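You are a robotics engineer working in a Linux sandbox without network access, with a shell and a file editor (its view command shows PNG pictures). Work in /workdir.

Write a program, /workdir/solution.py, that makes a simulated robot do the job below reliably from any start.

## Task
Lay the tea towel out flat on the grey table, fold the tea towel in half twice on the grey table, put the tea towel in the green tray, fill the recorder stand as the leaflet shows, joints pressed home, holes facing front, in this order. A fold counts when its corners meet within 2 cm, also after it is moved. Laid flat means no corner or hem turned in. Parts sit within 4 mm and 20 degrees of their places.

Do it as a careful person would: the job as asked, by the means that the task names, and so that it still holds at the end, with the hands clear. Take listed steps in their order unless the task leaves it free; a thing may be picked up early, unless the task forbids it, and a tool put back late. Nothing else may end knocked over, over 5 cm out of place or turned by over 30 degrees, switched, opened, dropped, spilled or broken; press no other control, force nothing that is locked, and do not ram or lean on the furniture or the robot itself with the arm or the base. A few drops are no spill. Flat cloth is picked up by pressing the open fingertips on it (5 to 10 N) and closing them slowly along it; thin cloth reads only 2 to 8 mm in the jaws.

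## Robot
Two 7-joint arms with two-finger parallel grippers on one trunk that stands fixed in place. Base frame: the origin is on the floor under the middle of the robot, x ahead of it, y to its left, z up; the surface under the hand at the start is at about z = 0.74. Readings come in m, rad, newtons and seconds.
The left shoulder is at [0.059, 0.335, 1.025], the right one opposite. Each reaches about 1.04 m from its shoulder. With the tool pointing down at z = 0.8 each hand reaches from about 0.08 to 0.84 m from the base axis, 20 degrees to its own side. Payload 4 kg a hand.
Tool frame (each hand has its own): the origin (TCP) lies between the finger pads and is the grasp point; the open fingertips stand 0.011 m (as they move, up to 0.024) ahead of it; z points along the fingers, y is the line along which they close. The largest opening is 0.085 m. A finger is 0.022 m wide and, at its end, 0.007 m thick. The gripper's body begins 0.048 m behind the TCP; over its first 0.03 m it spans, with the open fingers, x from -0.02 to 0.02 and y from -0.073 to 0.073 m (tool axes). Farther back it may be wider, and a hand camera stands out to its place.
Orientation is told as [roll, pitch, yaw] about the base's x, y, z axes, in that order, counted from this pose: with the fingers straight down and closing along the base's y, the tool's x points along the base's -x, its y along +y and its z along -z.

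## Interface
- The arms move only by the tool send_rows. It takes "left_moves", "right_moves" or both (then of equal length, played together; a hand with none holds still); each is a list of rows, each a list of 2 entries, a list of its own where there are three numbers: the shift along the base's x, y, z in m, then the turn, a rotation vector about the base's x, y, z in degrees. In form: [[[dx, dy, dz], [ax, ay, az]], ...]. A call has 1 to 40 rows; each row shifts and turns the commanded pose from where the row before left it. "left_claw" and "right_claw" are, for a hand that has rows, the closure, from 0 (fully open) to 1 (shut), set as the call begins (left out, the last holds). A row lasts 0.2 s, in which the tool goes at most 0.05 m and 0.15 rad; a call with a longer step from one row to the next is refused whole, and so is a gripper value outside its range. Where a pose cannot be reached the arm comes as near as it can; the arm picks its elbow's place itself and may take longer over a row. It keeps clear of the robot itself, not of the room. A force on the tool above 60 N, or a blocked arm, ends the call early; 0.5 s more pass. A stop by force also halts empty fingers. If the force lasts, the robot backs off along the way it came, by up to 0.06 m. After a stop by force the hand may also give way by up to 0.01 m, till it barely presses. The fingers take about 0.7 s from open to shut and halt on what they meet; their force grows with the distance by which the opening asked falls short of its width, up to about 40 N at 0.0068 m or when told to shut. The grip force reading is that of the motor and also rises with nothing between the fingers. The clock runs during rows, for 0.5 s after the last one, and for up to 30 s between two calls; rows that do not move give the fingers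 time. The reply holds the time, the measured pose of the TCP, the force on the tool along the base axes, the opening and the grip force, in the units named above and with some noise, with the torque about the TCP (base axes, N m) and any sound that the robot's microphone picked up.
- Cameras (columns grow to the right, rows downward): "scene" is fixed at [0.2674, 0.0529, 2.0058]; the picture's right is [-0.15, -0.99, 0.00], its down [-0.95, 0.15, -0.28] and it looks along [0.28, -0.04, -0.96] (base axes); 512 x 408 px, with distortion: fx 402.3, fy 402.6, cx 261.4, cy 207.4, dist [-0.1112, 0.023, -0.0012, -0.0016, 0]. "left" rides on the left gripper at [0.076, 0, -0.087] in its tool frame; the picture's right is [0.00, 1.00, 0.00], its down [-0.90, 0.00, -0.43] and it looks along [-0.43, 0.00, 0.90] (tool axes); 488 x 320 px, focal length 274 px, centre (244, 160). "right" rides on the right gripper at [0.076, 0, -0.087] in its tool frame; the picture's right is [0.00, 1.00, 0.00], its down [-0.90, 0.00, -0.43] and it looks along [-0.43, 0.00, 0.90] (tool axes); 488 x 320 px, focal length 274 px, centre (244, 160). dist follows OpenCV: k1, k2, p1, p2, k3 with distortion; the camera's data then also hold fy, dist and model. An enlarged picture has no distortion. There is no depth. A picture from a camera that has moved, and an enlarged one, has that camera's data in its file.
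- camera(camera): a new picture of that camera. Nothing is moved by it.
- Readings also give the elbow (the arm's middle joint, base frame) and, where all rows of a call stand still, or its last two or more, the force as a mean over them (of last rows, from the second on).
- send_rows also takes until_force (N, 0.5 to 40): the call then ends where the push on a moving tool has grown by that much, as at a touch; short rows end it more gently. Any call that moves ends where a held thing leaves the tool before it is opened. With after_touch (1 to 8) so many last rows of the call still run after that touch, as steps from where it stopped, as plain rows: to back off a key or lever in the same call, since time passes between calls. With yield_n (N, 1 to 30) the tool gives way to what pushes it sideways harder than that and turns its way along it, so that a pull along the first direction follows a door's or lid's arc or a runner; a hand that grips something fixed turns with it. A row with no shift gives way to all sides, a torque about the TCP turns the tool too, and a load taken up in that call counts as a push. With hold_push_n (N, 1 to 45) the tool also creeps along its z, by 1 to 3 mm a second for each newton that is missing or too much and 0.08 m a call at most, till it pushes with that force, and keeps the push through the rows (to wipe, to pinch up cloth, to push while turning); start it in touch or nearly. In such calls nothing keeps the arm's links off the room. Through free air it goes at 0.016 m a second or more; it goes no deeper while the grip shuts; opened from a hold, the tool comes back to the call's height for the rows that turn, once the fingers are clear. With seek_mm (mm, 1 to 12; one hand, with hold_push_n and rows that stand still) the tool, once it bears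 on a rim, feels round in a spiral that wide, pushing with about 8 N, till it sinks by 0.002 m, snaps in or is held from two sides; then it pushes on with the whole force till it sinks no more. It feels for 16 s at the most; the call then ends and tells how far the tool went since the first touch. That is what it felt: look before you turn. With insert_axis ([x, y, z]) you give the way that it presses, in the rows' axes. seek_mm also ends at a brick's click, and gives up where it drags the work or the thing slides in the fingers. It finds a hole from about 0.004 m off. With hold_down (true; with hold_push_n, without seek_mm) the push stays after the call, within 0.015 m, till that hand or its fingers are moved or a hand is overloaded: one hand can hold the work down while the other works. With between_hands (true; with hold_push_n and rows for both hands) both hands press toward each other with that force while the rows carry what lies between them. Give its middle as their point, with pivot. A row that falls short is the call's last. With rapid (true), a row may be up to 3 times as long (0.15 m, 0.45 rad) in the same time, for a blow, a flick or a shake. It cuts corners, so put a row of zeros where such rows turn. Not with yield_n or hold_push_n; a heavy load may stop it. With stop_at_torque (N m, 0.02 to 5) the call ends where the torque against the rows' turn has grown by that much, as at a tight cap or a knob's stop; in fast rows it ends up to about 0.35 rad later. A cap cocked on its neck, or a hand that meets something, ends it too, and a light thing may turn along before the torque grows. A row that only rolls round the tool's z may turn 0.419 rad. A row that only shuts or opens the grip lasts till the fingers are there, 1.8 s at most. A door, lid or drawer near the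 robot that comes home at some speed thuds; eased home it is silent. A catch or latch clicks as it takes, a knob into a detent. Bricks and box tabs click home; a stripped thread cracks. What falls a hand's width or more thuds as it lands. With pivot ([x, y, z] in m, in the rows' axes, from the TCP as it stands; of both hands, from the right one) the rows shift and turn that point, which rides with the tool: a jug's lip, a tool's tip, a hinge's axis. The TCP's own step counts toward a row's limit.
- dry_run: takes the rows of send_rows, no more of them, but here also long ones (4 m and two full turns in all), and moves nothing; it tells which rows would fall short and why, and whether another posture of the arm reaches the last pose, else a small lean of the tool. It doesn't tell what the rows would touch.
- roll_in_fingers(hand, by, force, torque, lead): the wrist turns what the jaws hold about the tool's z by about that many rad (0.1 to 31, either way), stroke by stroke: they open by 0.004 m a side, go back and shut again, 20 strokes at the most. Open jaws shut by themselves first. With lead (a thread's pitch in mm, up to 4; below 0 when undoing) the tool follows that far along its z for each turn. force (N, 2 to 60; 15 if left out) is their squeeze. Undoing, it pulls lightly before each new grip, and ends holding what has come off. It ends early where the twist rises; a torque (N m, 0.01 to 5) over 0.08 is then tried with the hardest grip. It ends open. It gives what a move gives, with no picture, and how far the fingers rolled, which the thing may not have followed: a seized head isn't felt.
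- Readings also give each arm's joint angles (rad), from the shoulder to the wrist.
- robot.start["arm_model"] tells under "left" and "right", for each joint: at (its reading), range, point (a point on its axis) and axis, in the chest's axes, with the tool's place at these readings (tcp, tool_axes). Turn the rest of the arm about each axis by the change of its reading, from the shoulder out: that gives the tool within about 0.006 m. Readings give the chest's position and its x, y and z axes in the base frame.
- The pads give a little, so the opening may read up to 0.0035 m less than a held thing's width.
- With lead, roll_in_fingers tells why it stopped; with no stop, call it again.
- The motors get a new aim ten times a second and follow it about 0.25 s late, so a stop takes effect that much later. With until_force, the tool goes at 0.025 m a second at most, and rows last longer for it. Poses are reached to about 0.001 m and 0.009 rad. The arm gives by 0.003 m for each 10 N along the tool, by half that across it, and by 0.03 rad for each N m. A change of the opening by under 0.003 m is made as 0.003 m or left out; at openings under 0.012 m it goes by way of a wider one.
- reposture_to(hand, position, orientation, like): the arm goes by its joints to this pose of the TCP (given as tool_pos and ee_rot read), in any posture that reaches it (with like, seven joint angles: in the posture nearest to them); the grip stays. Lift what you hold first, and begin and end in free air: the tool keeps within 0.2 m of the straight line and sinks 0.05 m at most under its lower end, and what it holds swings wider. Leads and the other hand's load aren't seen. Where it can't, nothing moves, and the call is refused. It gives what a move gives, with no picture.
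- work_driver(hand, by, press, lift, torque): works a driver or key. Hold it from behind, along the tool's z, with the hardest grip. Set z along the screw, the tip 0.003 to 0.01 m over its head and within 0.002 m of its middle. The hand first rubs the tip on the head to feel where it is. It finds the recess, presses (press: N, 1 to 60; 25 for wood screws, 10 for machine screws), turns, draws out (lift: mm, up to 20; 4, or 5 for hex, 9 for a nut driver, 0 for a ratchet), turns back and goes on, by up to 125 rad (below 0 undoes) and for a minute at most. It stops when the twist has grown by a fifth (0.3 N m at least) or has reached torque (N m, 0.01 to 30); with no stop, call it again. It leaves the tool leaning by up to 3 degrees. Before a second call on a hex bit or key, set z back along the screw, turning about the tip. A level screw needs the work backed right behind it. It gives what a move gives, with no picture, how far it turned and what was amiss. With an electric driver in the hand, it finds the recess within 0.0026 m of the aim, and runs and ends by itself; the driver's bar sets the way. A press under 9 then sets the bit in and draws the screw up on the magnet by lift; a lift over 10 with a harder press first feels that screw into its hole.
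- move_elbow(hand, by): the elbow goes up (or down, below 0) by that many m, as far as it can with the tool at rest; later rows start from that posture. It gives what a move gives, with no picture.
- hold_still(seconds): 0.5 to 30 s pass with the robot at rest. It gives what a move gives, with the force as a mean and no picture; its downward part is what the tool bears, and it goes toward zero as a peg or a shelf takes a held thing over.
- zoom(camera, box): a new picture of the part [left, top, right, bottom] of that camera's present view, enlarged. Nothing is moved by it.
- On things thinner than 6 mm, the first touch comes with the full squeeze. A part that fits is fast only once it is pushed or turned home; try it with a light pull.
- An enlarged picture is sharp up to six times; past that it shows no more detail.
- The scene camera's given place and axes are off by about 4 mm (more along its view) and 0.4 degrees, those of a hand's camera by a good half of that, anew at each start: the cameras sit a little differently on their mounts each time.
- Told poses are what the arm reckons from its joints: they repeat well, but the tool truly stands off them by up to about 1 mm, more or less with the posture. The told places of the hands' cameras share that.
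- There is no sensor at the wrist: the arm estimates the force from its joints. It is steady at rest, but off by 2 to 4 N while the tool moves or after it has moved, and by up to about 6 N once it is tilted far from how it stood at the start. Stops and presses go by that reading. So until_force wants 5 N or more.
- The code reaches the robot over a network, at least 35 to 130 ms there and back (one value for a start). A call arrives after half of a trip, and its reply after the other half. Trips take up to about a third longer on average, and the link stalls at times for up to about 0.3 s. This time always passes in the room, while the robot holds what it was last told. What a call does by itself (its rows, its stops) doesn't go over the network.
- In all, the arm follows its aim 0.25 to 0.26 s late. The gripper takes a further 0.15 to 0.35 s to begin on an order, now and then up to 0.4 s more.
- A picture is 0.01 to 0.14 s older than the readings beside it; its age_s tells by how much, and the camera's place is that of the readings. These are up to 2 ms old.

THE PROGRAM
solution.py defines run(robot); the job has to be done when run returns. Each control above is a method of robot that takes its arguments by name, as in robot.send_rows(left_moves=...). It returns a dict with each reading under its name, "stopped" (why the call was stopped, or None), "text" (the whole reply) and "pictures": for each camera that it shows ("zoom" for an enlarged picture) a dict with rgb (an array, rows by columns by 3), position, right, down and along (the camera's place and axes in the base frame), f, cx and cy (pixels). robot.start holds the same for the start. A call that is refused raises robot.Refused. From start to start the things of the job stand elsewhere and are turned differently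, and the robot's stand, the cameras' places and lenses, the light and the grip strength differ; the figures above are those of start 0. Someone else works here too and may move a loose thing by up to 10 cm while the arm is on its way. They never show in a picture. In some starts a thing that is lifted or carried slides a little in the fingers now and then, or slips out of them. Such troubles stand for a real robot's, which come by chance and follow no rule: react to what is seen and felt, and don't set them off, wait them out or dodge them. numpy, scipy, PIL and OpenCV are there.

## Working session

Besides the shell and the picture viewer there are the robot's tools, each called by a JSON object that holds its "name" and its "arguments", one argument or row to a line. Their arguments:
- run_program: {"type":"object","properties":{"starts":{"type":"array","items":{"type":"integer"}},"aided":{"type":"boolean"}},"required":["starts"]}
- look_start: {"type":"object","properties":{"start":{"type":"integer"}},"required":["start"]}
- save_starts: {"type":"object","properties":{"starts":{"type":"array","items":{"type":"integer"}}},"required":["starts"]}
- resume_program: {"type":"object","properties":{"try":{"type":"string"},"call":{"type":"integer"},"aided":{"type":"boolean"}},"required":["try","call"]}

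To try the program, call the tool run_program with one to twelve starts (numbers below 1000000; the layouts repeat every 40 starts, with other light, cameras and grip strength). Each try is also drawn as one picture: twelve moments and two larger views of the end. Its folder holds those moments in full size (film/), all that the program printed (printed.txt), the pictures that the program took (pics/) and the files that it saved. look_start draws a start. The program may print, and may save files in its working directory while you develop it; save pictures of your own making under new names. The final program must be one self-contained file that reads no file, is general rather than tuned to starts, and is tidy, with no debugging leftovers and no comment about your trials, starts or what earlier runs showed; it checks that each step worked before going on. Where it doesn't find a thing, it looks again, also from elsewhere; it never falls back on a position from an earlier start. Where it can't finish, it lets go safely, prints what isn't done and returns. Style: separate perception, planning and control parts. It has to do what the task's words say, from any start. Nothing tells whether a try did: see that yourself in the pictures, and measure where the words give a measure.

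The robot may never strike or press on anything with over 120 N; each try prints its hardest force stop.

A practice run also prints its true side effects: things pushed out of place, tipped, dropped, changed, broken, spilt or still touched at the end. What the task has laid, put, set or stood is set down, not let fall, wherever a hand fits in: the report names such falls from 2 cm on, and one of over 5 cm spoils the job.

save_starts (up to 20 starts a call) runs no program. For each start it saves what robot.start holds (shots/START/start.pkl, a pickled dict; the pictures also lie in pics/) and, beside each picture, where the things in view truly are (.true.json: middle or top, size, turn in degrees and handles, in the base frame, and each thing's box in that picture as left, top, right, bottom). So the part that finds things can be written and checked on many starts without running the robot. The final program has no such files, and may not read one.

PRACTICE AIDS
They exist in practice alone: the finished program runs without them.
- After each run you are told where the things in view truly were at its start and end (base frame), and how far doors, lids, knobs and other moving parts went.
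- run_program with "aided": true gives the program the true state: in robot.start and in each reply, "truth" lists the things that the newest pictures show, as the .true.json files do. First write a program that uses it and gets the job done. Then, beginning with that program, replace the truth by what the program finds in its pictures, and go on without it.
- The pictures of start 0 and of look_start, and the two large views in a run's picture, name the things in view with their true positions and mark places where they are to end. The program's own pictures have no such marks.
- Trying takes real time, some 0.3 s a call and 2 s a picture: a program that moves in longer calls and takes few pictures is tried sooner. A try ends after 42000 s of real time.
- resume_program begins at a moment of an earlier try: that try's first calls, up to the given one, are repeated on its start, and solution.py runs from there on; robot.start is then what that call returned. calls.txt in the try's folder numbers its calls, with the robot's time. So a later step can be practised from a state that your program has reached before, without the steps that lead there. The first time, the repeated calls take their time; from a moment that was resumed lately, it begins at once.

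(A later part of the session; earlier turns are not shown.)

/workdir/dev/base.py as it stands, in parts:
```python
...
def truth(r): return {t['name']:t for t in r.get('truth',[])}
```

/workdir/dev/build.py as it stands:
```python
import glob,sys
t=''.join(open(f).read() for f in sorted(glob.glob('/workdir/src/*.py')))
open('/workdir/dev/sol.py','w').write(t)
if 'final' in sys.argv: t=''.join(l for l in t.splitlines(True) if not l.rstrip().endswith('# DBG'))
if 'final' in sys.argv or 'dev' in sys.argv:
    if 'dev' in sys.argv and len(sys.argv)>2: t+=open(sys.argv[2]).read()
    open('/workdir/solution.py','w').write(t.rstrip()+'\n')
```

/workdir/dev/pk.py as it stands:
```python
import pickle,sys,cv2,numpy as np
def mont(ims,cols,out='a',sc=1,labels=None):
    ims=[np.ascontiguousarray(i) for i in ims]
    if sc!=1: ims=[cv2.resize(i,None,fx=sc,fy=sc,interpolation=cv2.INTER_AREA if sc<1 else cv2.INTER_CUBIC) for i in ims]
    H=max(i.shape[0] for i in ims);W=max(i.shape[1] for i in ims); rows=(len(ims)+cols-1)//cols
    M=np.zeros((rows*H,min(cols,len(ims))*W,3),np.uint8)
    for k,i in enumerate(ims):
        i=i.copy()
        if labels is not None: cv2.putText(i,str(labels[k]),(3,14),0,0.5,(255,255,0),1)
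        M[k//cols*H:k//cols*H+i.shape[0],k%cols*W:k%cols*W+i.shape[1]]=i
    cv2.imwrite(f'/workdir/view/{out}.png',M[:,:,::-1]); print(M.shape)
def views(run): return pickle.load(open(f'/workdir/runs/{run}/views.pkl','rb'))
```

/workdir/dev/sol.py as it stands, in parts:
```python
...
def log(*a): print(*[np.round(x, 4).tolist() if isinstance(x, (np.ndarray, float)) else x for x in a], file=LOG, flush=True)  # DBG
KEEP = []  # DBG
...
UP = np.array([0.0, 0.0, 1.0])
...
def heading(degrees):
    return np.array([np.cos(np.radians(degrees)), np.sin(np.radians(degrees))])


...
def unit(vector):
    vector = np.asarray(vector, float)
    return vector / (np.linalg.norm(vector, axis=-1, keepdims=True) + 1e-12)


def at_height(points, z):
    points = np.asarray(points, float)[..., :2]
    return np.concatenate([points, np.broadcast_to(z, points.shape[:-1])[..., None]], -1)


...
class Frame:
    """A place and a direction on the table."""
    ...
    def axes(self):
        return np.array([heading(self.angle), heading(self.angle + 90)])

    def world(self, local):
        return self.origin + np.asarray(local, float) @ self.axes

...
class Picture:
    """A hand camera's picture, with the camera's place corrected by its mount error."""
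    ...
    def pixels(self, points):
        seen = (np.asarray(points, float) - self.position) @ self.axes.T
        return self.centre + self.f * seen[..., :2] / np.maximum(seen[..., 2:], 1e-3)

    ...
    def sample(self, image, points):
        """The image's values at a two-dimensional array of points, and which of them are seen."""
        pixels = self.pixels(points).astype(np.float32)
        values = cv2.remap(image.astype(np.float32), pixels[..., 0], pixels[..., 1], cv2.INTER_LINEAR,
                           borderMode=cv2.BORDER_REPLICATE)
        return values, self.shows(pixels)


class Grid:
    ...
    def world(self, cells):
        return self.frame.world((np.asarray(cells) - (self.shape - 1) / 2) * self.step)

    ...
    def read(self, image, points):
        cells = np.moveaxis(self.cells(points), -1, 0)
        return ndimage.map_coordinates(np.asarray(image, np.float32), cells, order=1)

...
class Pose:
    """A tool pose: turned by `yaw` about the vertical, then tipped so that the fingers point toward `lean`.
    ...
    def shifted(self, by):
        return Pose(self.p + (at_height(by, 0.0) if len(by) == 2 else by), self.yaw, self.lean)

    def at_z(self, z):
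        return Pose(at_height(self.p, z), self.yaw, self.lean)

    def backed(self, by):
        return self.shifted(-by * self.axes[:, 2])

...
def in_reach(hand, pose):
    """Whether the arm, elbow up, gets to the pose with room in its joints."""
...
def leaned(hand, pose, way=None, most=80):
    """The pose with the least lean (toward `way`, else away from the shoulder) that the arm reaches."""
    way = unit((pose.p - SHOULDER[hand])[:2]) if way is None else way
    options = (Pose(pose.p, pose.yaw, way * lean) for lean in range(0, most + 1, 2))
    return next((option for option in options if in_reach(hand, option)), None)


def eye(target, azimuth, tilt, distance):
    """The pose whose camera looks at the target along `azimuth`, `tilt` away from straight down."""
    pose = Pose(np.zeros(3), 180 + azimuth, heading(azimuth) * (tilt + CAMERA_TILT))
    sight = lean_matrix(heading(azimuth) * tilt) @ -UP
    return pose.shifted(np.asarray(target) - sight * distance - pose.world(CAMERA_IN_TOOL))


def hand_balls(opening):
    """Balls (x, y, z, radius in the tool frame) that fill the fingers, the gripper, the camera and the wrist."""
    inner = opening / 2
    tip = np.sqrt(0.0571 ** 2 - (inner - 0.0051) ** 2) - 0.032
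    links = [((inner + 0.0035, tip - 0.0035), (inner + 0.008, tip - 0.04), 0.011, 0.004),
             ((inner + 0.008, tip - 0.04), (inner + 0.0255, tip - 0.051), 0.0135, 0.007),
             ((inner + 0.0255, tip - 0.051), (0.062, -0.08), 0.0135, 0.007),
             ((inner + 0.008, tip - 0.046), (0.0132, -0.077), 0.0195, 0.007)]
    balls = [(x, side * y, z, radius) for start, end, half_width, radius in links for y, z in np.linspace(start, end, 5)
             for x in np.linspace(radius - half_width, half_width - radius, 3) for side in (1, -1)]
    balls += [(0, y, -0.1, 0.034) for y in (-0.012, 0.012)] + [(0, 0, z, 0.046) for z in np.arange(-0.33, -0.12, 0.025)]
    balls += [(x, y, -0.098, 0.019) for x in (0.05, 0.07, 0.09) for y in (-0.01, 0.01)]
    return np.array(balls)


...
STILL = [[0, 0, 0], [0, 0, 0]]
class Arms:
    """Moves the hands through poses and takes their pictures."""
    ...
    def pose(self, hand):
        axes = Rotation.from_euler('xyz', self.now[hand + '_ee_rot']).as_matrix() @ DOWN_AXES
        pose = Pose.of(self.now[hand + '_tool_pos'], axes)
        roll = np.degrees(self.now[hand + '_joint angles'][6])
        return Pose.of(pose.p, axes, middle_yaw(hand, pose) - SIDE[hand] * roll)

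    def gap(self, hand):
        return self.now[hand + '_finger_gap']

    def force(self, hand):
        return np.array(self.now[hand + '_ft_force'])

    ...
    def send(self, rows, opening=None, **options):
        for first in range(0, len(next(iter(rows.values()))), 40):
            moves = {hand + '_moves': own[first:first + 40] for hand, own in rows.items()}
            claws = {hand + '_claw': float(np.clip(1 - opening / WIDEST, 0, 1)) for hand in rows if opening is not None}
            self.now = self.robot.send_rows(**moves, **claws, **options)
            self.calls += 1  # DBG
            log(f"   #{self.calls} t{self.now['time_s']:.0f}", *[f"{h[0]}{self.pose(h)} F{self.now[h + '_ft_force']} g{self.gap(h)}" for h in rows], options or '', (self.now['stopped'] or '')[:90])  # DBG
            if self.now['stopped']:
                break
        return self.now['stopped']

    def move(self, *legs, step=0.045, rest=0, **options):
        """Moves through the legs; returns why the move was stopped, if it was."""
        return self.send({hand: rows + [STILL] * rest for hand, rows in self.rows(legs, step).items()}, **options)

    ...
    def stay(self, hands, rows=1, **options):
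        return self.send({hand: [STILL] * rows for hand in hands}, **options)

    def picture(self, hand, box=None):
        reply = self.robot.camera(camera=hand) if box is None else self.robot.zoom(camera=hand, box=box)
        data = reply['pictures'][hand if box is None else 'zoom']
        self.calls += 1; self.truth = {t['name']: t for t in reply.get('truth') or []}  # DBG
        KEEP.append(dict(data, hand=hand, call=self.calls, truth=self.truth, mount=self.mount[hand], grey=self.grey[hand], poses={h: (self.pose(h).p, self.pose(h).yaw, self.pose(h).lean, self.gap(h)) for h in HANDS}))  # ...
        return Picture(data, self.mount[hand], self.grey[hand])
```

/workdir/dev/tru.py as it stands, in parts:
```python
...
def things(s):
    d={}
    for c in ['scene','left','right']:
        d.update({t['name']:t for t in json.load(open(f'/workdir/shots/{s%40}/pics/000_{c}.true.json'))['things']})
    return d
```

{"name": "run_program", "arguments": {
  "starts": [1],
  "aided": true
}}

```text
start 1: the program crashed; ended at 127 s after 61 calls; force stops 0; side effects: none; picture: runs/026_start1/film.png
truly, at the start (base frame, m): tea towel middle [0.645, -0.029, 0.756], its own corners [[0.527, -0.063, 0.772], [0.603, -0.026, 0.741], [0.762, -0.101, 0.758], [0.63, 0.097, 0.741]], 29% lying open; grey table top [0.724, -0.016, 0.74], turned -88.0 degrees; towel tray top [0.657, 0.32, 0.744], turned -91.0 degrees; recorder stand middle [0.624, -0.255, 0.765], turned -87.0 degrees; cleaning rod middle [0.773, -0.402, 0.855], turned -81.0 degrees; cream foot joint middle [0.571, -0.372, 0.781], turned -81.0 degrees; red foot joint middle [0.518, -0.449, 0.781], turned -81.0 degrees; blue foot joint middle [0.508, -0.382, 0.781], turned -81.0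 degrees; cream middle joint middle [0.645, -0.429, 0.835], turned -81.0 degrees; cream head joint middle [0.697, -0.352, 0.811], turned -81.0 degrees; red middle joint middle [0.708, -0.419, 0.835], turned -81.0 degrees; red head joint middle [0.634, -0.362, 0.811], turned -81.0 degrees; blue middle joint middle [0.761, -0.342, 0.835], turned -81.0 degrees; blue head joint middle [0.582, -0.439, 0.811], turned -81.0 degrees; drying board middle [0.64, -0.395, 0.759], turned -81.0 degrees; green tray middle [0.657, 0.32, 0.755], turned -91.0 degrees
truly, at the end (base frame, m): tea towel middle [0.645, -0.029, 0.756], its own corners [[0.527, -0.063, 0.772], [0.603, -0.026, 0.741], [0.762, -0.101, 0.758], [0.63, 0.097, 0.741]], 29% lying open; grey table top [0.724, -0.016, 0.74], turned -88.0 degrees; towel tray top [0.657, 0.32, 0.744], turned -91.0 degrees; recorder stand middle [0.624, -0.255, 0.765], turned -87.0 degrees; cleaning rod middle [0.743, -0.247, 0.861], turned -86.0 degrees; cream foot joint middle [0.57, -0.371, 0.781], turned -81.0 degrees; red foot joint middle [0.518, -0.449, 0.781], turned -81.0 degrees; blue foot joint middle [0.669, -0.253, 0.787], turned -85.0 degrees; cream middle joint middle [0.645, -0.428, 0.835], turned -81.0 degrees; cream head joint middle [0.697, -0.35, 0.811], turned -81.0 degrees; red middle joint middle [0.708, -0.417, 0.835], turned -81.0 degrees; red head joint middle [0.633, -0.361, 0.811], turned -81.0 degrees; blue middle joint middle [0.669, -0.252, 0.888], turned -86.0 degrees; blue head joint middle [0.581, -0.438, 0.811], turned -81.0 degrees; drying board middle [0.639, -0.394, 0.759], turned -81.0 degrees; leaflet middle [0.936, -0.244, 0.873], turned -93.0 degrees
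Traceback (most recent call last):
  File "solution.py", line 652, in run
    try: go(robot)
         ~~^^^^^^^
  File "solution.py", line 667, in go
    a.go(*R(hi(q),q.shifted(UP*.06)),opening=.05); a.move(*R(q),step=.02)
    ~~~~^^^^^^^^^^^^^^^^^^^^^^^^^^^^^^^^^^^^^^^^^
  File "solution.py", line 638, in go
    raise Trouble(f'a move ended early: {stopped or "out of reach"}')
<run_path>.Trouble: a move ended early: stopped in row 10 (right hand): the arm was blocked (upper arm on something outside); the commanded pose is now the measured one
```

```bash
cd /workdir && sed -e "s/'size': \[[^]]*\], //g; s/, 'box': \[[^]]*\]//g; s/'name': //g" runs/026_start1/log.txt | cut -c1-620 | grep -v '^left\|^right\|^chest\|^time'; python - <<'E'
import sys; sys.path.insert(0,'/workdir/dev')
from pk import *
S=views('026_start1')
L=[p for p in S if p['hand']=='left'][1:]
mont([p['rgb'] for p in L],2,labels=[p['call'] for p in L])
E
```

```text
   #1 t9 l<[0.4267, 0.1943, 1.1132] y97 l34@-59> F[1.4, 0.8, 1.2] g0.0853 r<[0.4768, -0.2511, 1.0974] y240 l15@-1> F[0.7, -2.5, -0.2] g0.0853  
   #2 t12 l<[0.437, 0.0246, 1.0363] y110 l95@-70> F[2.7, 0.7, -1.7] g0.0853 r<[0.5925, -0.254, 0.9974] y180 l25@-0> F[-0.6, -1.0, -0.9] g0.0853  
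{'stopped': None, 'text': 'right hand would fall short: row 2 (row 2: joint 4 at its end (1 is at the shoulder); short by 0.311 m and 0.0 rad; no clear posture reaches the last pose from here)', 'right hand would fall short': 'row 2 (row 2: joint 4 at its end (1 is at the shoulder); short by 0.311 m and 0.0 rad; no clear posture reaches the last pose from here)', 'truth': [{'tea towel', 'centre': [0.645, -0.029, 0.756], 'corners': [[0.762, -0.101, 0.758], [0.764, 0.024, 0.745], [0.63, 0.097, 0.741], [0.522, -0.064, 0.743]], 'top_z': 0.794, 'own_corners': [[0.527, -0.063, 0.772], [0.603, -0.026, 0.741], [0.762, -0
{'stopped': None, 'text': 'every row is in reach', 'every row is in reach': '', 'truth': [{'tea towel', 'centre': [0.645, -0.029, 0.756], 'corners': [[0.762, -0.101, 0.758], [0.764, 0.024, 0.745], [0.63, 0.097, 0.741], [0.522, -0.064, 0.743]], 'top_z': 0.794, 'own_corners': [[0.527, -0.063, 0.772], [0.603, -0.026, 0.741], [0.762, -0.101, 0.758], [0.63, 0.097, 0.741]], 'lies_open': 0.29}, {'grey table', 'top': [0.724, -0.016, 0.74], 'yaw': -88.0}, {'towel tray', 'top': [0.657, 0.32, 0.744], 'yaw': -91.0}, {'recorder stand', 'centre': [0.624, -0.255, 0.765], 'yaw': -87.0, 'tilt': 0, 'foot_top_z': [0.74, 0.79]}, {'c
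cleaning rod {'cleaning rod', 'centre': [0.773, -0.402, 0.855], 'yaw': -81.0, 'tilt': 4, 'foot_top_z': [0.749, 0.96]}
   #5 t15 r<[0.7723, -0.4027, 1.0034] y189 l30@9> F[-0.9, -0.9, -0.7] g0.0504  
   #6 t16 r<[0.773, -0.4022, 0.9444] y189 l30@9> F[0.7, -1.6, -0.1] g0.0504  
   #7 t18 r<[0.7729, -0.402, 0.9444] y189 l30@8> F[0.6, -2.3, 0.1] g0.0127  
   #8 t19 r<[0.7727, -0.4012, 0.9844] y189 l30@10> F[0.5, -2.4, -0.1] g0.0127  
   #9 t22 r<[0.4998, -0.1503, 1.09] y180 l30@0> F[-0.7, -1.2, -0.6] g0.0127  
{'cleaning rod', 'centre': [0.5, -0.151, 1.0], 'yaw': -90.0, 'tilt': 2, 'foot_top_z': [0.895, 1.106]}
   #13 t26 r<[0.7398, -0.249, 0.9804] y183 l30@3> F[0.8, -0.9, -0.7] g0.0127  
{'cleaning rod', 'centre': [0.74, -0.248, 0.891], 'yaw': -87.0, 'tilt': 2, 'foot_top_z': [0.786, 0.996]}
   #15 t28 r<[0.7389, -0.2497, 0.9504] y183 l30@3> F[-1.3, -1.1, 1.1] g0.0127 {'until_force': 8} stopped in row 9 (right hand): the force on the tool changed by as much as was asked; the 
{'cleaning rod', 'centre': [0.739, -0.249, 0.861], 'yaw': -87.0, 'tilt': 2, 'foot_top_z': [0.756, 0.966]} time_s: 27.9
   #17 t45 r<[0.7389, -0.249, 0.95] y182 l31@2> F[-0.2, -1.0, 9.4] g0.0127 {'hold_push_n': 10, 'seek_mm': 4, 'insert_axis': [0, 0, -1]} 
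the right tool went since the first touch: [-0.0006, 0.0001, -0.0003]
['stopped', 'text', 'time_s', 'chest position', 'chest axes', 'truth', 'pictures']
{'cleaning rod', 'centre': [0.739, -0.248, 0.861], 'yaw': -87.0, 'tilt': 2, 'foot_top_z': [0.756, 0.966]}
   #19 t47 r<[0.7388, -0.2487, 0.95] y182 l31@2> F[-0.7, -1.0, 1.2] g0.05  
   #20 t48 r<[0.705, -0.2498, 0.9928] y183 l30@3> F[0.7, -1.5, -1.6] g0.05  
   #21 t50 r<[0.7063, -0.2497, 1.1305] y183 l30@3> F[1.2, -0.7, 0.5] g0.05  
{'cleaning rod', 'centre': [0.743, -0.247, 0.861], 'yaw': -87.0, 'tilt': 4, 'foot_top_z': [0.756, 0.966]} {'recorder stand', 'centre': [0.624, -0.255, 0.765], 'yaw': -87.0, 'tilt': 0, 'foot_top_z': [0.74, 0.79]}
blue foot joint {'blue foot joint', 'centre': [0.508, -0.382, 0.781], 'yaw': -81.0, 'tilt': 0, 'foot_top_z': [0.75, 0.812]}
   #23 t55 r<[0.5081, -0.3827, 0.8616] y189 l35@9> F[1.0, 0.0, -0.4] g0.05  
   #24 t56 r<[0.5071, -0.3822, 0.799] y189 l35@9> F[-0.5, -0.3, 0.4] g0.05  
   #25 t58 r<[0.507, -0.3817, 0.7994] y189 l35@9> F[-1.7, -0.8, 0.4] g0.028  
   #26 t61 r<[0.5085, -0.3815, 0.8392] y189 l35@9> F[-0.8, -1.6, 0.0] g0.028  
   #27 t66 r<[0.4991, -0.1509, 1.0183] y180 l35@1> F[-0.4, -1.8, 0.5] g0.028  
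{'blue foot joint', 'centre': [0.499, -0.151, 1.0], 'yaw': -88.0, 'tilt': 0, 'foot_top_z': [0.969, 1.031]}
   #31 t70 r<[0.6694, -0.2529, 0.8454] y183 l35@3> F[0.4, -0.2, -0.2] g0.028  
{'blue foot joint', 'centre': [0.669, -0.252, 0.827], 'yaw': -85.0, 'tilt': 0, 'foot_top_z': [0.796, 0.858]}
   #33 t71 r<[0.6702, -0.2533, 0.8357] y183 l35@3> F[1.9, -1.2, -1.1] g0.028 {'until_force': 8} stopped in row 5 (right hand): the force on the tool changed by as much as was asked; the 
{'blue foot joint', 'centre': [0.67, -0.253, 0.817], 'yaw': -85.0, 'tilt': 0, 'foot_top_z': [0.786, 0.848]} time_s: 71.4
   #35 t89 r<[0.672, -0.2506, 0.8311] y182 l35@-1> F[1.0, -5.5, 4.8] g0.028 {'hold_push_n': 10, 'seek_mm': 4, 'insert_axis': [0, 0, -1]} 
the right tool went since the first touch: [0.0021, 0.0026, -0.0047]
['stopped', 'text', 'time_s', 'chest position', 'chest axes', 'truth', 'pictures']
{'blue foot joint', 'centre': [0.671, -0.251, 0.813], 'yaw': -83.0, 'tilt': 4, 'foot_top_z': [0.781, 0.845]}
   #37 t90 r<[0.6719, -0.2507, 0.831] y182 l35@-1> F[1.0, -1.1, -1.0] g0.0496  
   #38 t92 r<[0.6361, -0.245, 0.8763] y182 l35@-0> F[0.5, 1.5, 0.5] g0.0496  
   #39 t93 r<[0.6355, -0.2454, 1.1304] y181 l35@-0> F[0.5, -0.2, -0.8] g0.0496  
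{'blue foot joint', 'centre': [0.671, -0.251, 0.813], 'yaw': -83.0, 'tilt': 4, 'foot_top_z': [0.781, 0.845]} {'recorder stand', 'centre': [0.624, -0.255, 0.765], 'yaw': -87.0, 'tilt': 0, 'foot_top_z': [0.74, 0.79]}
blue middle joint {'blue middle joint', 'centre': [0.761, -0.342, 0.835], 'yaw': -81.0, 'tilt': 0, 'foot_top_z': [0.75, 0.921]}
   #41 t96 r<[0.7627, -0.342, 0.9496] y189 l40@9> F[1.0, -0.8, -1.5] g0.0496  
   #42 t97 r<[0.7605, -0.3423, 0.8904] y189 l40@9> F[-0.8, -1.4, 0.3] g0.0496  
   #43 t99 r<[0.7604, -0.3423, 0.89] y189 l40@9> F[-1.0, -0.8, -0.1] g0.0232  
   #44 t100 r<[0.7614, -0.3411, 0.9306] y189 l40@9> F[-0.1, -0.1, 0.1] g0.0232  
   #45 t104 r<[0.4994, -0.151, 1.0536] y180 l40@0> F[-0.4, -1.4, -1.5] g0.0232  
{'blue middle joint', 'centre': [0.499, -0.15, 0.999], 'yaw': -88.0, 'tilt': 0, 'foot_top_z': [0.914, 1.085]}
   #49 t107 r<[0.6729, -0.2508, 0.9801] y183 l42@3> F[-0.8, -1.1, 20.2] g0.0232  
{'blue middle joint', 'centre': [0.674, -0.249, 0.925], 'yaw': -86.0, 'tilt': 2, 'foot_top_z': [0.839, 1.011]}
   #51 t109 r<[0.6742, -0.2511, 0.9782] y183 l42@3> F[0.6, -2.7, -0.8] g0.0232 {'until_force': 8} stopped in row 3 (right hand): the force on the tool changed by as much as was asked; the 
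{'blue middle joint', 'centre': [0.675, -0.25, 0.924], 'yaw': -86.0, 'tilt': 2, 'foot_top_z': [0.838, 1.01]} time_s: 108.6
   #53 t119 r<[0.6747, -0.2488, 0.9426] y184 l39@1> F[-1.2, -0.6, 1.3] g0.0232 {'hold_push_n': 40, 'seek_mm': 4, 'insert_axis': [0, 0, -1]} stopped in row 10 (right hand): it sank and bears again, or is held from two sides; the co
the right tool went since the first touch: [0.0008, 0.0021, -0.0295]
heard: snap
stopped in row 10 (right hand): it sank and bears again, or is held from two sides; the commanded pose is now the measured one
['stopped', 'text', 'time_s', 'chest position', 'chest axes', 'heard', 'truth', 'pictures']
{'blue middle joint', 'centre': [0.672, -0.25, 0.888], 'yaw': -86.0, 'tilt': 2, 'foot_top_z': [0.802, 0.974]}
   #55 t121 r<[0.675, -0.2491, 0.9415] y184 l39@1> F[0.5, -1.4, -0.7] g0.0504  
   #56 t122 r<[0.6375, -0.2496, 0.9891] y184 l39@1> F[-0.9, -0.8, -0.3] g0.0504  
   #57 t124 r<[0.6373, -0.2491, 1.1297] y184 l39@1> F[1.4, -0.9, -1.1] g0.0504  
{'blue middle joint', 'centre': [0.669, -0.252, 0.888], 'yaw': -86.0, 'tilt': 0, 'foot_top_z': [0.802, 0.974]} {'recorder stand', 'centre': [0.624, -0.255, 0.765], 'yaw': -87.0, 'tilt': 0, 'foot_top_z': [0.74, 0.79]}
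blue head joint {'blue head joint', 'centre': [0.582, -0.439, 0.811], 'yaw': -81.0, 'tilt': 0, 'foot_top_z': [0.75, 0.872]}
   #59 t127 r<[0.581, -0.4425, 0.9978] y189 l55@8> F[-0.9, 1.3, 0.5] g0.0504  stopped in row 10 (right hand): the arm was blocked (upper arm on something outside); the 
SHORT {'right': <[0.582, -0.439, 0.905] y189 l55@9>} about the tool's z of: [5.411, -3.665]
the right upper arm leant on something, up to 48 N
hardest press of base, trunk or arm so far: 33 N
stops so far: 1
stopped in row 10 (right hand): the arm was blocked (upper arm on something outside); the commanded pose is now the measured one
(960, 976, 3)
```

View /workdir/view/a.png

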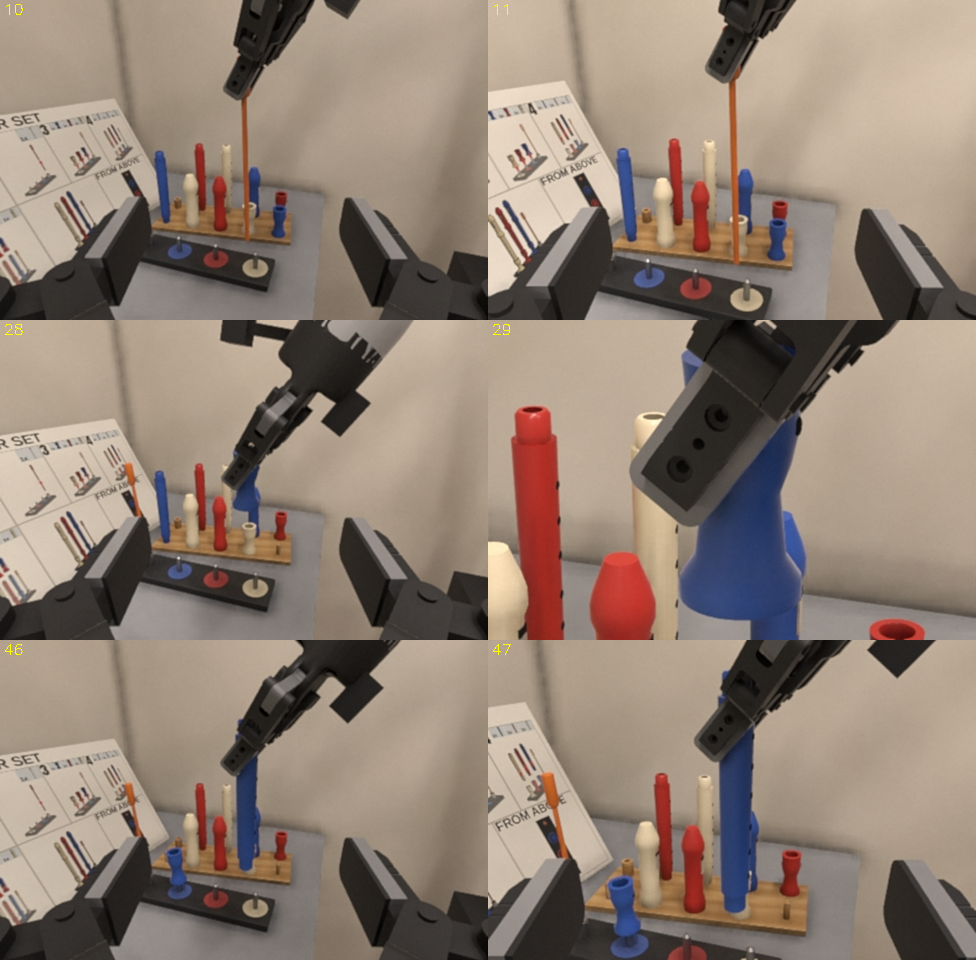

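```bash
cd /workdir
python - <<'E'
import sys; sys.path.insert(0,'/workdir/dev')
from pk import *; from sol import *
S=views('026_start1')
ims=[]
for c in (28,):
    d=[p for p in S if p['call']==c][0]; P=Picture(d); p,y,l,g=d['poses']['right']; q=Pose(p,y,l)
    # rectify on tool xz plane
    zz,xx=np.meshgrid(np.arange(-.26,.06,.0005),np.arange(.15,-.13,-.0005))
    im=P.sample(P.rgb,q.world(np.stack([xx,0*xx,zz],-1)))[0].clip(0,255).astype('u1').copy()
    im=(255*(im/255.)**.6).astype('u1')
    for b in hand_balls(g): cv2.circle(im,(int((b[2]+.26)/.0005),int((.15-b[0])/.0005)),int(b[3]/.0005),(0,255,0),1)
    for k in range(-25,6,5): cv2.putText(im,str(k),(int((k/100+.26)/.0005),550),0,.4,(255,0,0)); cv2.line(im,(int((k/100+.26)/.0005),530),(int((k/100+.26)/.0005),540),(255,0,0))
    ims.append(im)
mont(ims,2)
E
cat dev/kin.py; ls runs/026_start1/film
```

```text
(560, 640, 3)
import numpy as np
from scipy.spatial.transform import Rotation as Rot
def rotm(a,t):
    K=np.array([[0,-a[2],a[1]],[a[2],0,-a[0]],[-a[1],a[0],0]])
    return np.eye(3)+np.sin(t)*K+(1-np.cos(t))*K@K
class Kin:
    def __init__(s,start,h):
        m=start['arm_model'][h]; c=np.array(start['chest position']); A=np.array(start['chest axes']).T
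        s.at=np.array(m['at']); s.lim=np.array(m['range'])
        s.pt=np.array(m['point'])@A.T+c; s.ax=np.array(m['axis'])@A.T; s.ax/=np.linalg.norm(s.ax,axis=1)[:,None]
        s.tcp=A@np.array(m['tcp'])+c; s.Rt=Rot.from_matrix(A@np.array(m['tool_axes']).T).as_matrix()
    def fk(s,q):
        R=np.eye(3);t=np.zeros(3);P=[];A=[]
        for i in range(7):
            P.append(R@s.pt[i]+t);A.append(R@s.ax[i])
            Ri=rotm(s.ax[i],q[i]-s.at[i]); t=t+R@(s.pt[i]-Ri@s.pt[i]); R=R@Ri
        return R@s.tcp+t,R@s.Rt,np.array(P),np.array(A)
00_0s.png
01_9s.png
02_22s.png
03_28s.png
04_45s.png
05_56s.png
06_66s.png
07_89s.png
08_96s.png
09_104s.png
10_127s.png
11_127s.png
```

View /workdir/view/a.png

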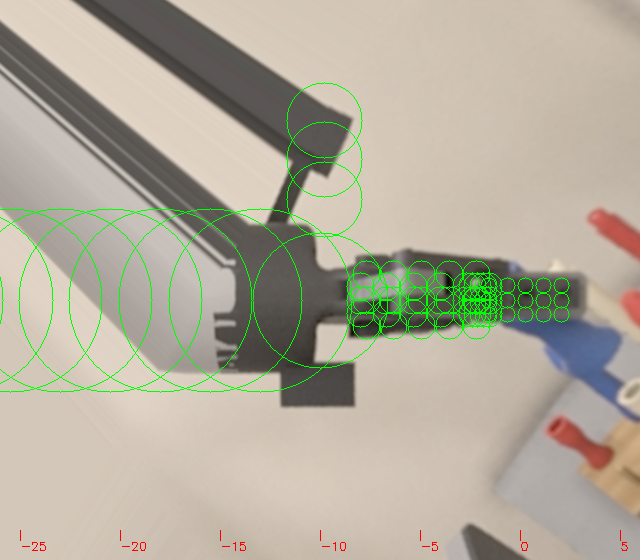

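```bash
cd /workdir && python - <<'E'
import re
f='src/50_reach.py'; t=open(f).read()
t=t.replace("""    balls += [(x, y, -0.098, 0.019) for x in (0.05, 0.07, 0.09) for y in (-0.01, 0.01)]
""","""    balls += [(x, y, -0.102, 0.02) for x in (-0.038, 0.055, 0.08) for y in (-0.012, 0.012)]
""")
open(f,'w').write(t)
f='src/70_arms.py'; t=open(f).read()
t=t.replace("""g{self.gap(h)}" for h in rows], options or '', (self.now['stopped'] or '')[:90])""","""g{self.gap(h)} e{np.round(self.now[h + '_elbow'], 2).tolist()}" for h in rows], *options.values(), self.now.get('heard', ''), (self.now['stopped'] or '').split(':')[-1][:50], *[l for l in self.now['text'].splitlines() if 'leant' in l or 'first touch' in l])""")
open(f,'w').write(t)
E
cat > dev/x1.py <<'E'

def run(robot):
    try: go(robot)
    finally: pickle.dump(KEEP,open('views.pkl','wb'))
def go(robot):
    a=Arms(robot); T={t['name']:t for t in robot.start['truth']}; R=lambda *q:[{'right':x} for x in q]
    def tr(*names):
        a.picture('right')
        for n in names:
            t=a.truth.get(n); t and log('   T',n,t['centre'],t['yaw'],t['tilt'],t['foot_top_z'])
    s=T['recorder stand']; st=Frame(np.array(s['centre'][:2]),s['yaw']+90)
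    b=at_height(T['drying board']['centre'],.82)
    a.go({'left':Pose([0.42,0.28,1.15],90,(10,0)),'right':Pose([0.42,-0.25,1.15],270,(10,0))},{'left':eye(b,-65,75,0.4),'right':eye(at_height(st.origin,.76),0,0,.45)},opening=1)
    P=a.picture('left')
    for n in ('cleaning rod','blue foot joint','blue middle joint','red head joint','cream head joint'):
        c=np.array(T[n]['centre']); u,v=P.pixels(c); r=274*T[n]['size'][2]*.6/((c-P.position)@P.axes[2])
        a.picture('left',[int(max(0,u-r*1.525)),int(v-r),int(u+r*1.525),int(v+r)])
    for col,kind,grip,lean,seat,over,err in (('cleaning','rod',.195,30,.115,.765,0),('blue','foot joint',.05,35,.045,.79,0),('red','foot joint',.05,35,-.03,.79,.002),('blue','middle joint',.14,40,.045,.82,0),('red','middle joint',.14,40,-.03,.82,.002),('blue','head joint',.098,40,.045,.976,0),('red','head joint',.098,40,-.03,.976,.002)):
        name=col+' '+kind
        t=T[name]; L=t['size'][2]; b=at_height(t['centre'],t['foot_top_z'][0]); az=t['yaw']+90
        q=Pose(b+UP*grip,180+az,heading(az)*lean); log(name)
        hi=lambda q:leaned('right',q.at_z(1.13)) if not in_reach('right',q.at_z(1.13)) else q.at_z(1.13)
        a.go(*R(hi(q)),opening=.05); a.now=robot.move_elbow(hand='right',by=0.3); a.calls+=1; log('elbow',a.now['right_elbow'],a.now['text'][-100:])
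        a.go(*R(q.shifted(UP*.06)),opening=.05); a.move(*R(q),step=.02)
        a.stay(['right'],1,opening=0); a.move(*R(q.shifted(UP*.04)),step=.01)
        p=Pose(at_height(st.world([seat+err,0]),over+grip),180+st.angle,heading(st.angle)*lean)
        a.move(*R(hi(q),hi(p),p),rest=2); tr(name)
        for k in range(1,22):
            a.send({'right':[[[0,0,-.003],[0,0,0]],STILL,STILL]})
            if a.force('right')[2]>38: break
        tr(name)
        a.stay(['right'],1,opening=.05); a.move(*R(a.pose('right').backed(.06))); a.move(*R(hi(a.pose('right')))); tr(name,'recorder stand')
E
python dev/build.py dev dev/x1.py; python - <<'E'
import sys; sys.path.insert(0,'/workdir/dev')
from sol import *; from tru import things
for s in range(40):
    t=things(s)['recorder stand']; st=Frame(np.array(t['centre'][:2]),t['yaw']+90); o=[]
    for x,z in ((-.105,1.08),(.045,1.08),(.115,1.0),(-.105,.94),(-.105,.8)):
        L=[l for l in range(0,91,5) if in_reach('right',Pose(at_height(st.world([x,0]),z),180+st.angle,heading(st.angle)*l))]; o.append((L[0],L[-1]) if L else None)
    if s%3==0: print(s,o)
E
```

```text
0 [(0, 80), (0, 90), (0, 90), (0, 60), (0, 90)]
3 [(0, 40), (0, 55), (0, 55), (0, 15), (0, 5)]
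6 [(0, 35), (0, 60), (0, 60), (0, 20), (0, 5)]
9 [(0, 50), (0, 65), (0, 70), (0, 25), (0, 15)]
12 [(0, 90), (0, 90), (0, 90), (0, 90), (0, 90)]
15 [(0, 45), (0, 85), (0, 90), (0, 45), (0, 25)]
18 [(0, 50), (0, 70), (0, 90), (0, 30), (0, 20)]
21 [(0, 90), (0, 90), (0, 90), (0, 90), (0, 90)]
24 [(0, 55), (0, 75), (0, 90), (0, 35), (0, 20)]
27 [(0, 45), (0, 60), (0, 65), (0, 20), (0, 10)]
30 [(0, 70), (5, 90), (10, 90), (0, 50), (0, 90)]
33 [(0, 45), (0, 60), (0, 70), (0, 25), (0, 10)]
36 [(0, 60), (0, 90), (0, 90), (0, 60), (0, 60)]
39 [(0, 50), (0, 75), (5, 90), (0, 35), (0, 25)]
```

{"name": "run_program", "arguments": {
  "starts": [1],
  "aided": true
}}

```text
start 1: the program ran to its end; ended at 307 s after 236 calls; force stops 0; side effects: none; picture: runs/027_start1/film.png
truly, at the start (base frame, m): tea towel middle [0.645, -0.029, 0.756], its own corners [[0.527, -0.063, 0.772], [0.603, -0.026, 0.741], [0.762, -0.101, 0.758], [0.63, 0.097, 0.741]], 29% lying open; grey table top [0.724, -0.016, 0.74], turned -88.0 degrees; towel tray top [0.657, 0.32, 0.744], turned -91.0 degrees; recorder stand middle [0.624, -0.255, 0.765], turned -87.0 degrees; cleaning rod middle [0.773, -0.402, 0.855], turned -81.0 degrees; cream foot joint middle [0.571, -0.372, 0.781], turned -81.0 degrees; red foot joint middle [0.518, -0.449, 0.781], turned -81.0 degrees; blue foot joint middle [0.508, -0.382, 0.781], turned -81.0 degrees; cream middle joint middle [0.645, -0.429, 0.835], turned -81.0 degrees; cream head joint middle [0.697, -0.352, 0.811], turned -81.0 degrees; red middle joint middle [0.708, -0.419, 0.835], turned -81.0 degrees; red head joint middle [0.634, -0.362, 0.811], turned -81.0 degrees; blue middle joint middle [0.761, -0.342, 0.835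], turned -81.0 degrees; blue head joint middle [0.582, -0.439, 0.811], turned -81.0 degrees; drying board middle [0.64, -0.395, 0.759], turned -81.0 degrees; green tray middle [0.657, 0.32, 0.755], turned -91.0 degrees
truly, at the end (base frame, m): tea towel middle [0.645, -0.029, 0.756], its own corners [[0.527, -0.063, 0.772], [0.603, -0.026, 0.741], [0.762, -0.101, 0.758], [0.63, 0.097, 0.741]], 29% lying open; grey table top [0.724, -0.016, 0.74], turned -88.0 degrees; towel tray top [0.657, 0.32, 0.744], turned -91.0 degrees; recorder stand middle [0.625, -0.255, 0.765], turned -87.0 degrees; cleaning rod middle [0.741, -0.243, 0.861], turned -94.0 degrees; cream foot joint middle [0.571, -0.371, 0.781], turned -81.0 degrees; red foot joint middle [0.595, -0.256, 0.787], turned -85.0 degrees; blue foot joint middle [0.508, -0.382, 0.781], turned -81.0 degrees; cream middle joint middle [0.645, -0.428, 0.835], turned -81.0 degrees; cream head joint middle [0.697, -0.351, 0.811], turned -81.0 degrees; red middle joint middle [0.595, -0.256, 0.888], turned -86.0 degrees; red head joint middle [0.596, -0.256, 1.019], turned -87.0 degrees; blue middle joint middle [0.669, -0.252, 0.841], turned -85.0 degrees; blue head joint middle [0.669, -0.251, 0.979], turned -87.0 degrees; drying board middle [0.639, -0.395, 0.759], turned -81.0 degrees; leaflet middle [0.936, -0.244, 0.873], turned -93.0 degrees
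```

```bash
cd /workdir && python - <<'E'
import re
prev=None
for l in open('runs/027_start1/log.txt'):
    m=re.match(r'\s+#(\d+) t\d+ r<\[(.*?)\] (.*?)> F\[(.*?)\] g(\S+) e\[(.*?)\](.*)',l)
    if m:
        p=[float(x) for x in m[2].split(',')]; F=[float(x) for x in m[4].split(',')]
        if prev and abs(p[0]-prev[0])+abs(p[1]-prev[1])+abs(p[2]-prev[2])<.008 and m[5]==pg: print(f'{p[2]*1000:.0f}:{F[2]:.0f}',m[7].strip(),end=' ')
        else: print(f'\n #{m[1]}',[round(x,3) for x in p],m[3],m[5],'e',m[6],m[7].strip(),end=' ')
        prev=p; pg=m[5]
    elif l.startswith(('   T','elbow','red','blue','cle')): print('\n'+l.strip()[:(32 if l[0]=='e' else 100)],end='')
E
python - <<'E'
import sys; sys.path.insert(0,'/workdir/dev')
from pk import *; from sol import *
S=views('027_start1'); ims=[]
for d,n in zip(S[1:6],('cleaning rod','blue foot joint','blue middle joint','red head joint','cream head joint')):
    P=Picture(d); t=S[0]['truth'][n]; b=at_height(t['centre'],.75); nn=unit(np.cross(UP,b-P.position))
    hh,xx=np.meshgrid(np.arange(.22,-.01,-1/3500),np.arange(-.03,.03,1/3500),indexing='ij')
    im=P.sample(P.rgb,b+hh[...,None]*UP-xx[...,None]*nn)[0].clip(0,255).astype('u1').copy()
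    for k in range(0,220,10): y=int((220-k)*3.5); cv2.line(im,(0,y),(12,y),(255,255,0)); cv2.putText(im,str(k),(13,y+4),0,.35,(255,255,0))
    for k in range(-20,21,10): x=int((k+30)*3.5); cv2.line(im,(x,0),(x,10),(255,255,0))
    ims.append(im)
mont(ims,5)
E
```

```text
cleaning rod
 #9 [0.773, -0.402, 1.13] y189 l30@9 0.0504 e 0.32, -0.34, 1.35  
elbow [0.314, -0.3629, 1.3579] e
 #11 [0.773, -0.402, 1.004] y189 l30@9 0.0504 e 0.32, -0.36, 1.35  
 #12 [0.773, -0.402, 0.943] y189 l30@9 0.0504 e 0.34, -0.37, 1.34  
 #13 [0.773, -0.402, 0.943] y189 l30@8 0.0127 e 0.34, -0.37, 1.34  
 #14 [0.772, -0.402, 0.985] y189 l30@9 0.0127 e 0.33, -0.37, 1.35  
 #15 [0.739, -0.249, 0.96] y183 l30@4 0.0127 e 0.3, -0.28, 1.36  
T cleaning rod [0.739, -0.248, 0.872] -87.0 2 [0.767, 0.977]957:-1  955:-0  951:-0  949:2  949:6  949:9  949:12  949:15  949:18  949:21  949:24  948:26  948:28  948:31  948:34  948:37  948:2 the arm was blocked; the commanded pose is now th 948:6  948:9  948:13  948:16  
T cleaning rod [0.744, -0.249, 0.861] -87.0 5 [0.756, 0.966]
 #39 [0.747, -0.249, 0.948] y183 l33@3 0.05 e 0.31, -0.28, 1.36  
 #40 [0.715, -0.251, 0.985] y183 l33@3 0.05 e 0.27, -0.28, 1.39  
 #41 [0.714, -0.252, 1.131] y183 l32@3 0.05 e 0.24, -0.29, 1.4  
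T cleaning rod [0.741, -0.244, 0.861] -93.0 4 [0.755, 0.966]
T recorder stand [0.624, -0.255, 0.765] -87.0 0 [0.74, 0.79]
blue foot joint
 #43 [0.508, -0.381, 1.129] y189 l35@9 0.05 e 0.03, -0.33, 1.44  
elbow [0.034, -0.335, 1.445] 001
 #45 [0.508, -0.383, 0.86] y189 l35@9 0.05 e 0.19, -0.56, 1.35  
 #46 [0.512, -0.385, 0.839] y190 l36@6 0.05 e 0.22, -0.57, 1.33 the arm was blocked (upper arm on something outsi the right upper arm leant on something, up to 95 N 
 #47 [0.512, -0.386, 0.839] y190 l36@6 0.0 e 0.22, -0.57, 1.33  
 #48 [0.508, -0.382, 0.841] y189 l35@9 0.0 e 0.21, -0.57, 1.33  
 #49 [0.668, -0.253, 0.839] y183 l35@3 0.0 e 0.32, -0.28, 1.35  
T blue foot joint [0.507, -0.381, 0.781] -80.0 0 [0.75, 0.812]837:-1  833:-2  830:0  827:0  824:0  821:-0  818:-2  815:-0  814:3  812:4  811:6  809:7  808:9  807:11  805:11  804:14  802:16  801:16  799:17  798:20  796:22  
T blue foot joint [0.507, -0.381, 0.781] -80.0 0 [0.75, 0.812]
 #73 [0.682, -0.252, 0.797] y183 l37@3 0.0496 e 0.35, -0.27, 1.32  
 #74 [0.632, -0.254, 0.824] y183 l35@3 0.0496 e 0.31, -0.27, 1.36  
 #75 [0.632, -0.254, 1.13] y183 l35@3 0.0496 e 0.15, -0.32, 1.44  
T blue foot joint [0.507, -0.381, 0.781] -80.0 0 [0.75, 0.812]
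T recorder stand [0.624, -0.255, 0.765] -87.0 0 [0.74, 0.79]
red foot joint
 #77 [0.518, -0.449, 1.13] y189 l35@9 0.0496 e 0.07, -0.34, 1.45  
elbow [0.0669, -0.3379, 1.4451] 
 #79 [0.518, -0.45, 0.859] y189 l35@9 0.0496 e 0.23, -0.42, 1.4  
 #80 [0.518, -0.45, 0.801] y189 l35@9 0.0496 e 0.3, -0.42, 1.36  
 #81 [0.518, -0.45, 0.801] y189 l35@9 0.028 e 0.3, -0.42, 1.36  
 #82 [0.518, -0.45, 0.84] y189 l35@9 0.028 e 0.25, -0.42, 1.39  
 #83 [0.596, -0.256, 0.839] y183 l35@3 0.028 e 0.28, -0.28, 1.38  
T red foot joint [0.596, -0.255, 0.819] -86.0 1 [0.788, 0.85]838:5  838:10  838:14  838:16  830:10  827:10  825:10  821:9  819:8  816:10  813:10  810:10  808:13  808:17  808:22  808:27  807:32  806:35  804:35  
 #104 [0.599, -0.256, 0.795] y183 l36@3 0.0293 e 0.33, -0.27, 1.35  
 #105 [0.599, -0.256, 0.795] y183 l37@3 0.0295 e 0.33, -0.27, 1.34  
T red foot joint [0.595, -0.256, 0.787] -85.0 2 [0.756, 0.819]
 #107 [0.599, -0.256, 0.796] y183 l37@3 0.05 e 0.33, -0.27, 1.35  
 #108 [0.559, -0.257, 0.825] y183 l35@3 0.05 e 0.28, -0.27, 1.38  
 #109 [0.56, -0.257, 1.13] y183 l35@3 0.05 e 0.08, -0.32, 1.45  
T red foot joint [0.595, -0.256, 0.787] -85.0 2 [0.756, 0.819]
T recorder stand [0.625, -0.255, 0.765] -87.0 0 [0.74, 0.79]
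blue middle joint
 #111 [0.761, -0.341, 1.131] y189 l40@9 0.05 e 0.26, -0.32, 1.4  
elbow [0.256, -0.32, 1.3968] , [
 #113 [0.761, -0.343, 0.95] y189 l40@9 0.05 e 0.31, -0.35, 1.37  
 #114 [0.761, -0.342, 0.89] y189 l40@9 0.05 e 0.34, -0.37, 1.34  
 #115 [0.761, -0.342, 0.89] y189 l40@9 0.0232 e 0.33, -0.37, 1.34  
 #116 [0.761, -0.342, 0.931] y189 l40@9 0.0232 e 0.32, -0.35, 1.36  
 #117 [0.669, -0.254, 0.959] y183 l40@3 0.0232 e 0.23, -0.28, 1.4  
T blue middle joint [0.667, -0.253, 0.905] -85.0 0 [0.819, 0.99]956:0  954:0  951:-0  947:-2  944:-2  941:-1  938:-1  935:-2  933:-2  929:-2  927:1  923:-2  920:-1  918:-1  914:-1  911:-1  909:-1  905:-0  903:0  899:0  897:2  
T blue middle joint [0.668, -0.253, 0.842] -85.0 1 [0.756, 0.927]
 #141 [0.668, -0.253, 0.896] y183 l40@3 0.0504 e 0.28, -0.28, 1.38  
 #142 [0.63, -0.256, 0.942] y183 l40@3 0.0504 e 0.22, -0.28, 1.41  
 #143 [0.63, -0.255, 1.131] y183 l40@3 0.0504 e 0.13, -0.29, 1.44  
T blue middle joint [0.669, -0.252, 0.841] -85.0 0 [0.756, 0.927]
T recorder stand [0.625, -0.255, 0.765] -87.0 0 [0.74, 0.79]
red middle joint
 #145 [0.708, -0.419, 1.129] y189 l41@9 0.0504 e 0.22, -0.34, 1.41  
elbow [0.2191, -0.341, 1.414] , 
 #147 [0.707, -0.42, 0.95] y189 l40@9 0.0504 e 0.28, -0.38, 1.38  
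 #148 [0.709, -0.419, 0.89] y189 l40@9 0.0504 e 0.3, -0.42, 1.36  
 #149 [0.71, -0.419, 0.891] y189 l40@9 0.0232 e 0.3, -0.42, 1.36  
 #150 [0.708, -0.419, 0.93] y189 l40@8 0.0232 e 0.28, -0.39, 1.38  
 #151 [0.595, -0.256, 0.959] y183 l40@3 0.0232 e 0.18, -0.28, 1.42  
T red middle joint [0.595, -0.255, 0.904] -87.0 1 [0.818, 0.99]956:-1  954:3  951:4  950:5  949:8  948:11  947:14  943:14 snap 943:18  943:21  943:24  943:28  943:32  943:35  942:37  942:41  
T red middle joint [0.599, -0.256, 0.888] -86.0 2 [0.802, 0.974]
 #170 [0.603, -0.257, 0.942] y183 l43@3 0.0504 e 0.2, -0.29, 1.42  
 #171 [0.554, -0.258, 0.956] y183 l41@3 0.0504 e 0.15, -0.29, 1.43  
 #172 [0.555, -0.259, 1.13] y183 l40@3 0.0504 e 0.06, -0.34, 1.44  
T red middle joint [0.595, -0.256, 0.888] -86.0 0 [0.802, 0.974]
T recorder stand [0.625, -0.255, 0.765] -87.0 0 [0.74, 0.79]
blue head joint
 #174 [0.582, -0.438, 1.13] y189 l40@9 0.0504 e 0.12, -0.32, 1.44  
elbow [0.1201, -0.3181, 1.441] ,
 #176 [0.582, -0.44, 0.908] y189 l40@9 0.0504 e 0.25, -0.34, 1.4  
 #177 [0.582, -0.438, 0.849] y189 l40@9 0.0504 e 0.31, -0.34, 1.36  
 #178 [0.582, -0.438, 0.849] y189 l40@10 0.0312 e 0.31, -0.34, 1.36  
 #179 [0.582, -0.439, 0.888] y189 l40@9 0.0312 e 0.27, -0.34, 1.39  
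 #180 [0.669, -0.253, 1.075] y183 l40@3 0.0312 e 0.18, -0.24, 1.42  
T blue head joint [0.668, -0.253, 1.037] -87.0 1 [0.976, 1.098]1072:0  1068:0  1065:1  1063:0  1060:0  1057:-1  1054:-2  1051:-2  1047:-2  1045:-1  1042:-1  1038:-1  1035:-0  1033:0  1030:0  1026:0  1024:0  1021:1  1021:4  1020:7  1016:6  
T blue head joint [0.669, -0.253, 0.979] -87.0 1 [0.917, 1.04]
 #204 [0.669, -0.254, 1.016] y183 l40@3 0.0496 e 0.2, -0.25, 1.41  
 #205 [0.63, -0.255, 1.057] y183 l40@4 0.0496 e 0.15, -0.26, 1.43  
 #206 [0.63, -0.254, 1.129] y183 l40@3 0.0496 e 0.12, -0.27, 1.44  
T blue head joint [0.669, -0.251, 0.979] -87.0 1 [0.917, 1.04]
T recorder stand [0.625, -0.255, 0.765] -87.0 0 [0.74, 0.79]
red head joint
 #208 [0.634, -0.362, 1.131] y189 l40@10 0.0496 e 0.14, -0.32, 1.44  
elbow [0.141, -0.3193, 1.438] , 
 #210 [0.635, -0.362, 0.908] y189 l40@9 0.0496 e 0.24, -0.45, 1.38  
 #211 [0.634, -0.362, 0.848] y189 l40@8 0.0496 e 0.28, -0.54, 1.32  
 #212 [0.633, -0.362, 0.848] y189 l40@8 0.0312 e 0.28, -0.54, 1.32  
 #213 [0.634, -0.363, 0.889] y189 l40@9 0.0312 e 0.25, -0.5, 1.36  
 #214 [0.596, -0.256, 1.074] y183 l40@3 0.0312 e 0.11, -0.29, 1.44  
T red head joint [0.596, -0.255, 1.037] -87.0 0 [0.976, 1.098]1071:1  1068:0  1067:3  1066:6  1064:6  1062:9  1062:12  1061:15  1060:18  1060:21  1056:21 snap 1056:26  1056:28  1056:31  1056:34  1055:38  
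T red head joint [0.601, -0.256, 1.019] -87.0 1 [0.957, 1.08]
 #233 [0.602, -0.257, 1.056] y183 l42@4 0.0496 e 0.12, -0.29, 1.44  
 #234 [0.555, -0.259, 1.07] y183 l40@3 0.0496 e 0.08, -0.32, 1.45  
 #235 [0.555, -0.258, 1.131] y183 l40@3 0.0496 e 0.06, -0.34, 1.44  
T red head joint [0.596, -0.256, 1.019] -87.0 0 [0.958, 1.08]
T recorder stand [0.625, -0.255, 0.765] -87.0 0 [0.74, 0.79](805, 1050, 3)
```

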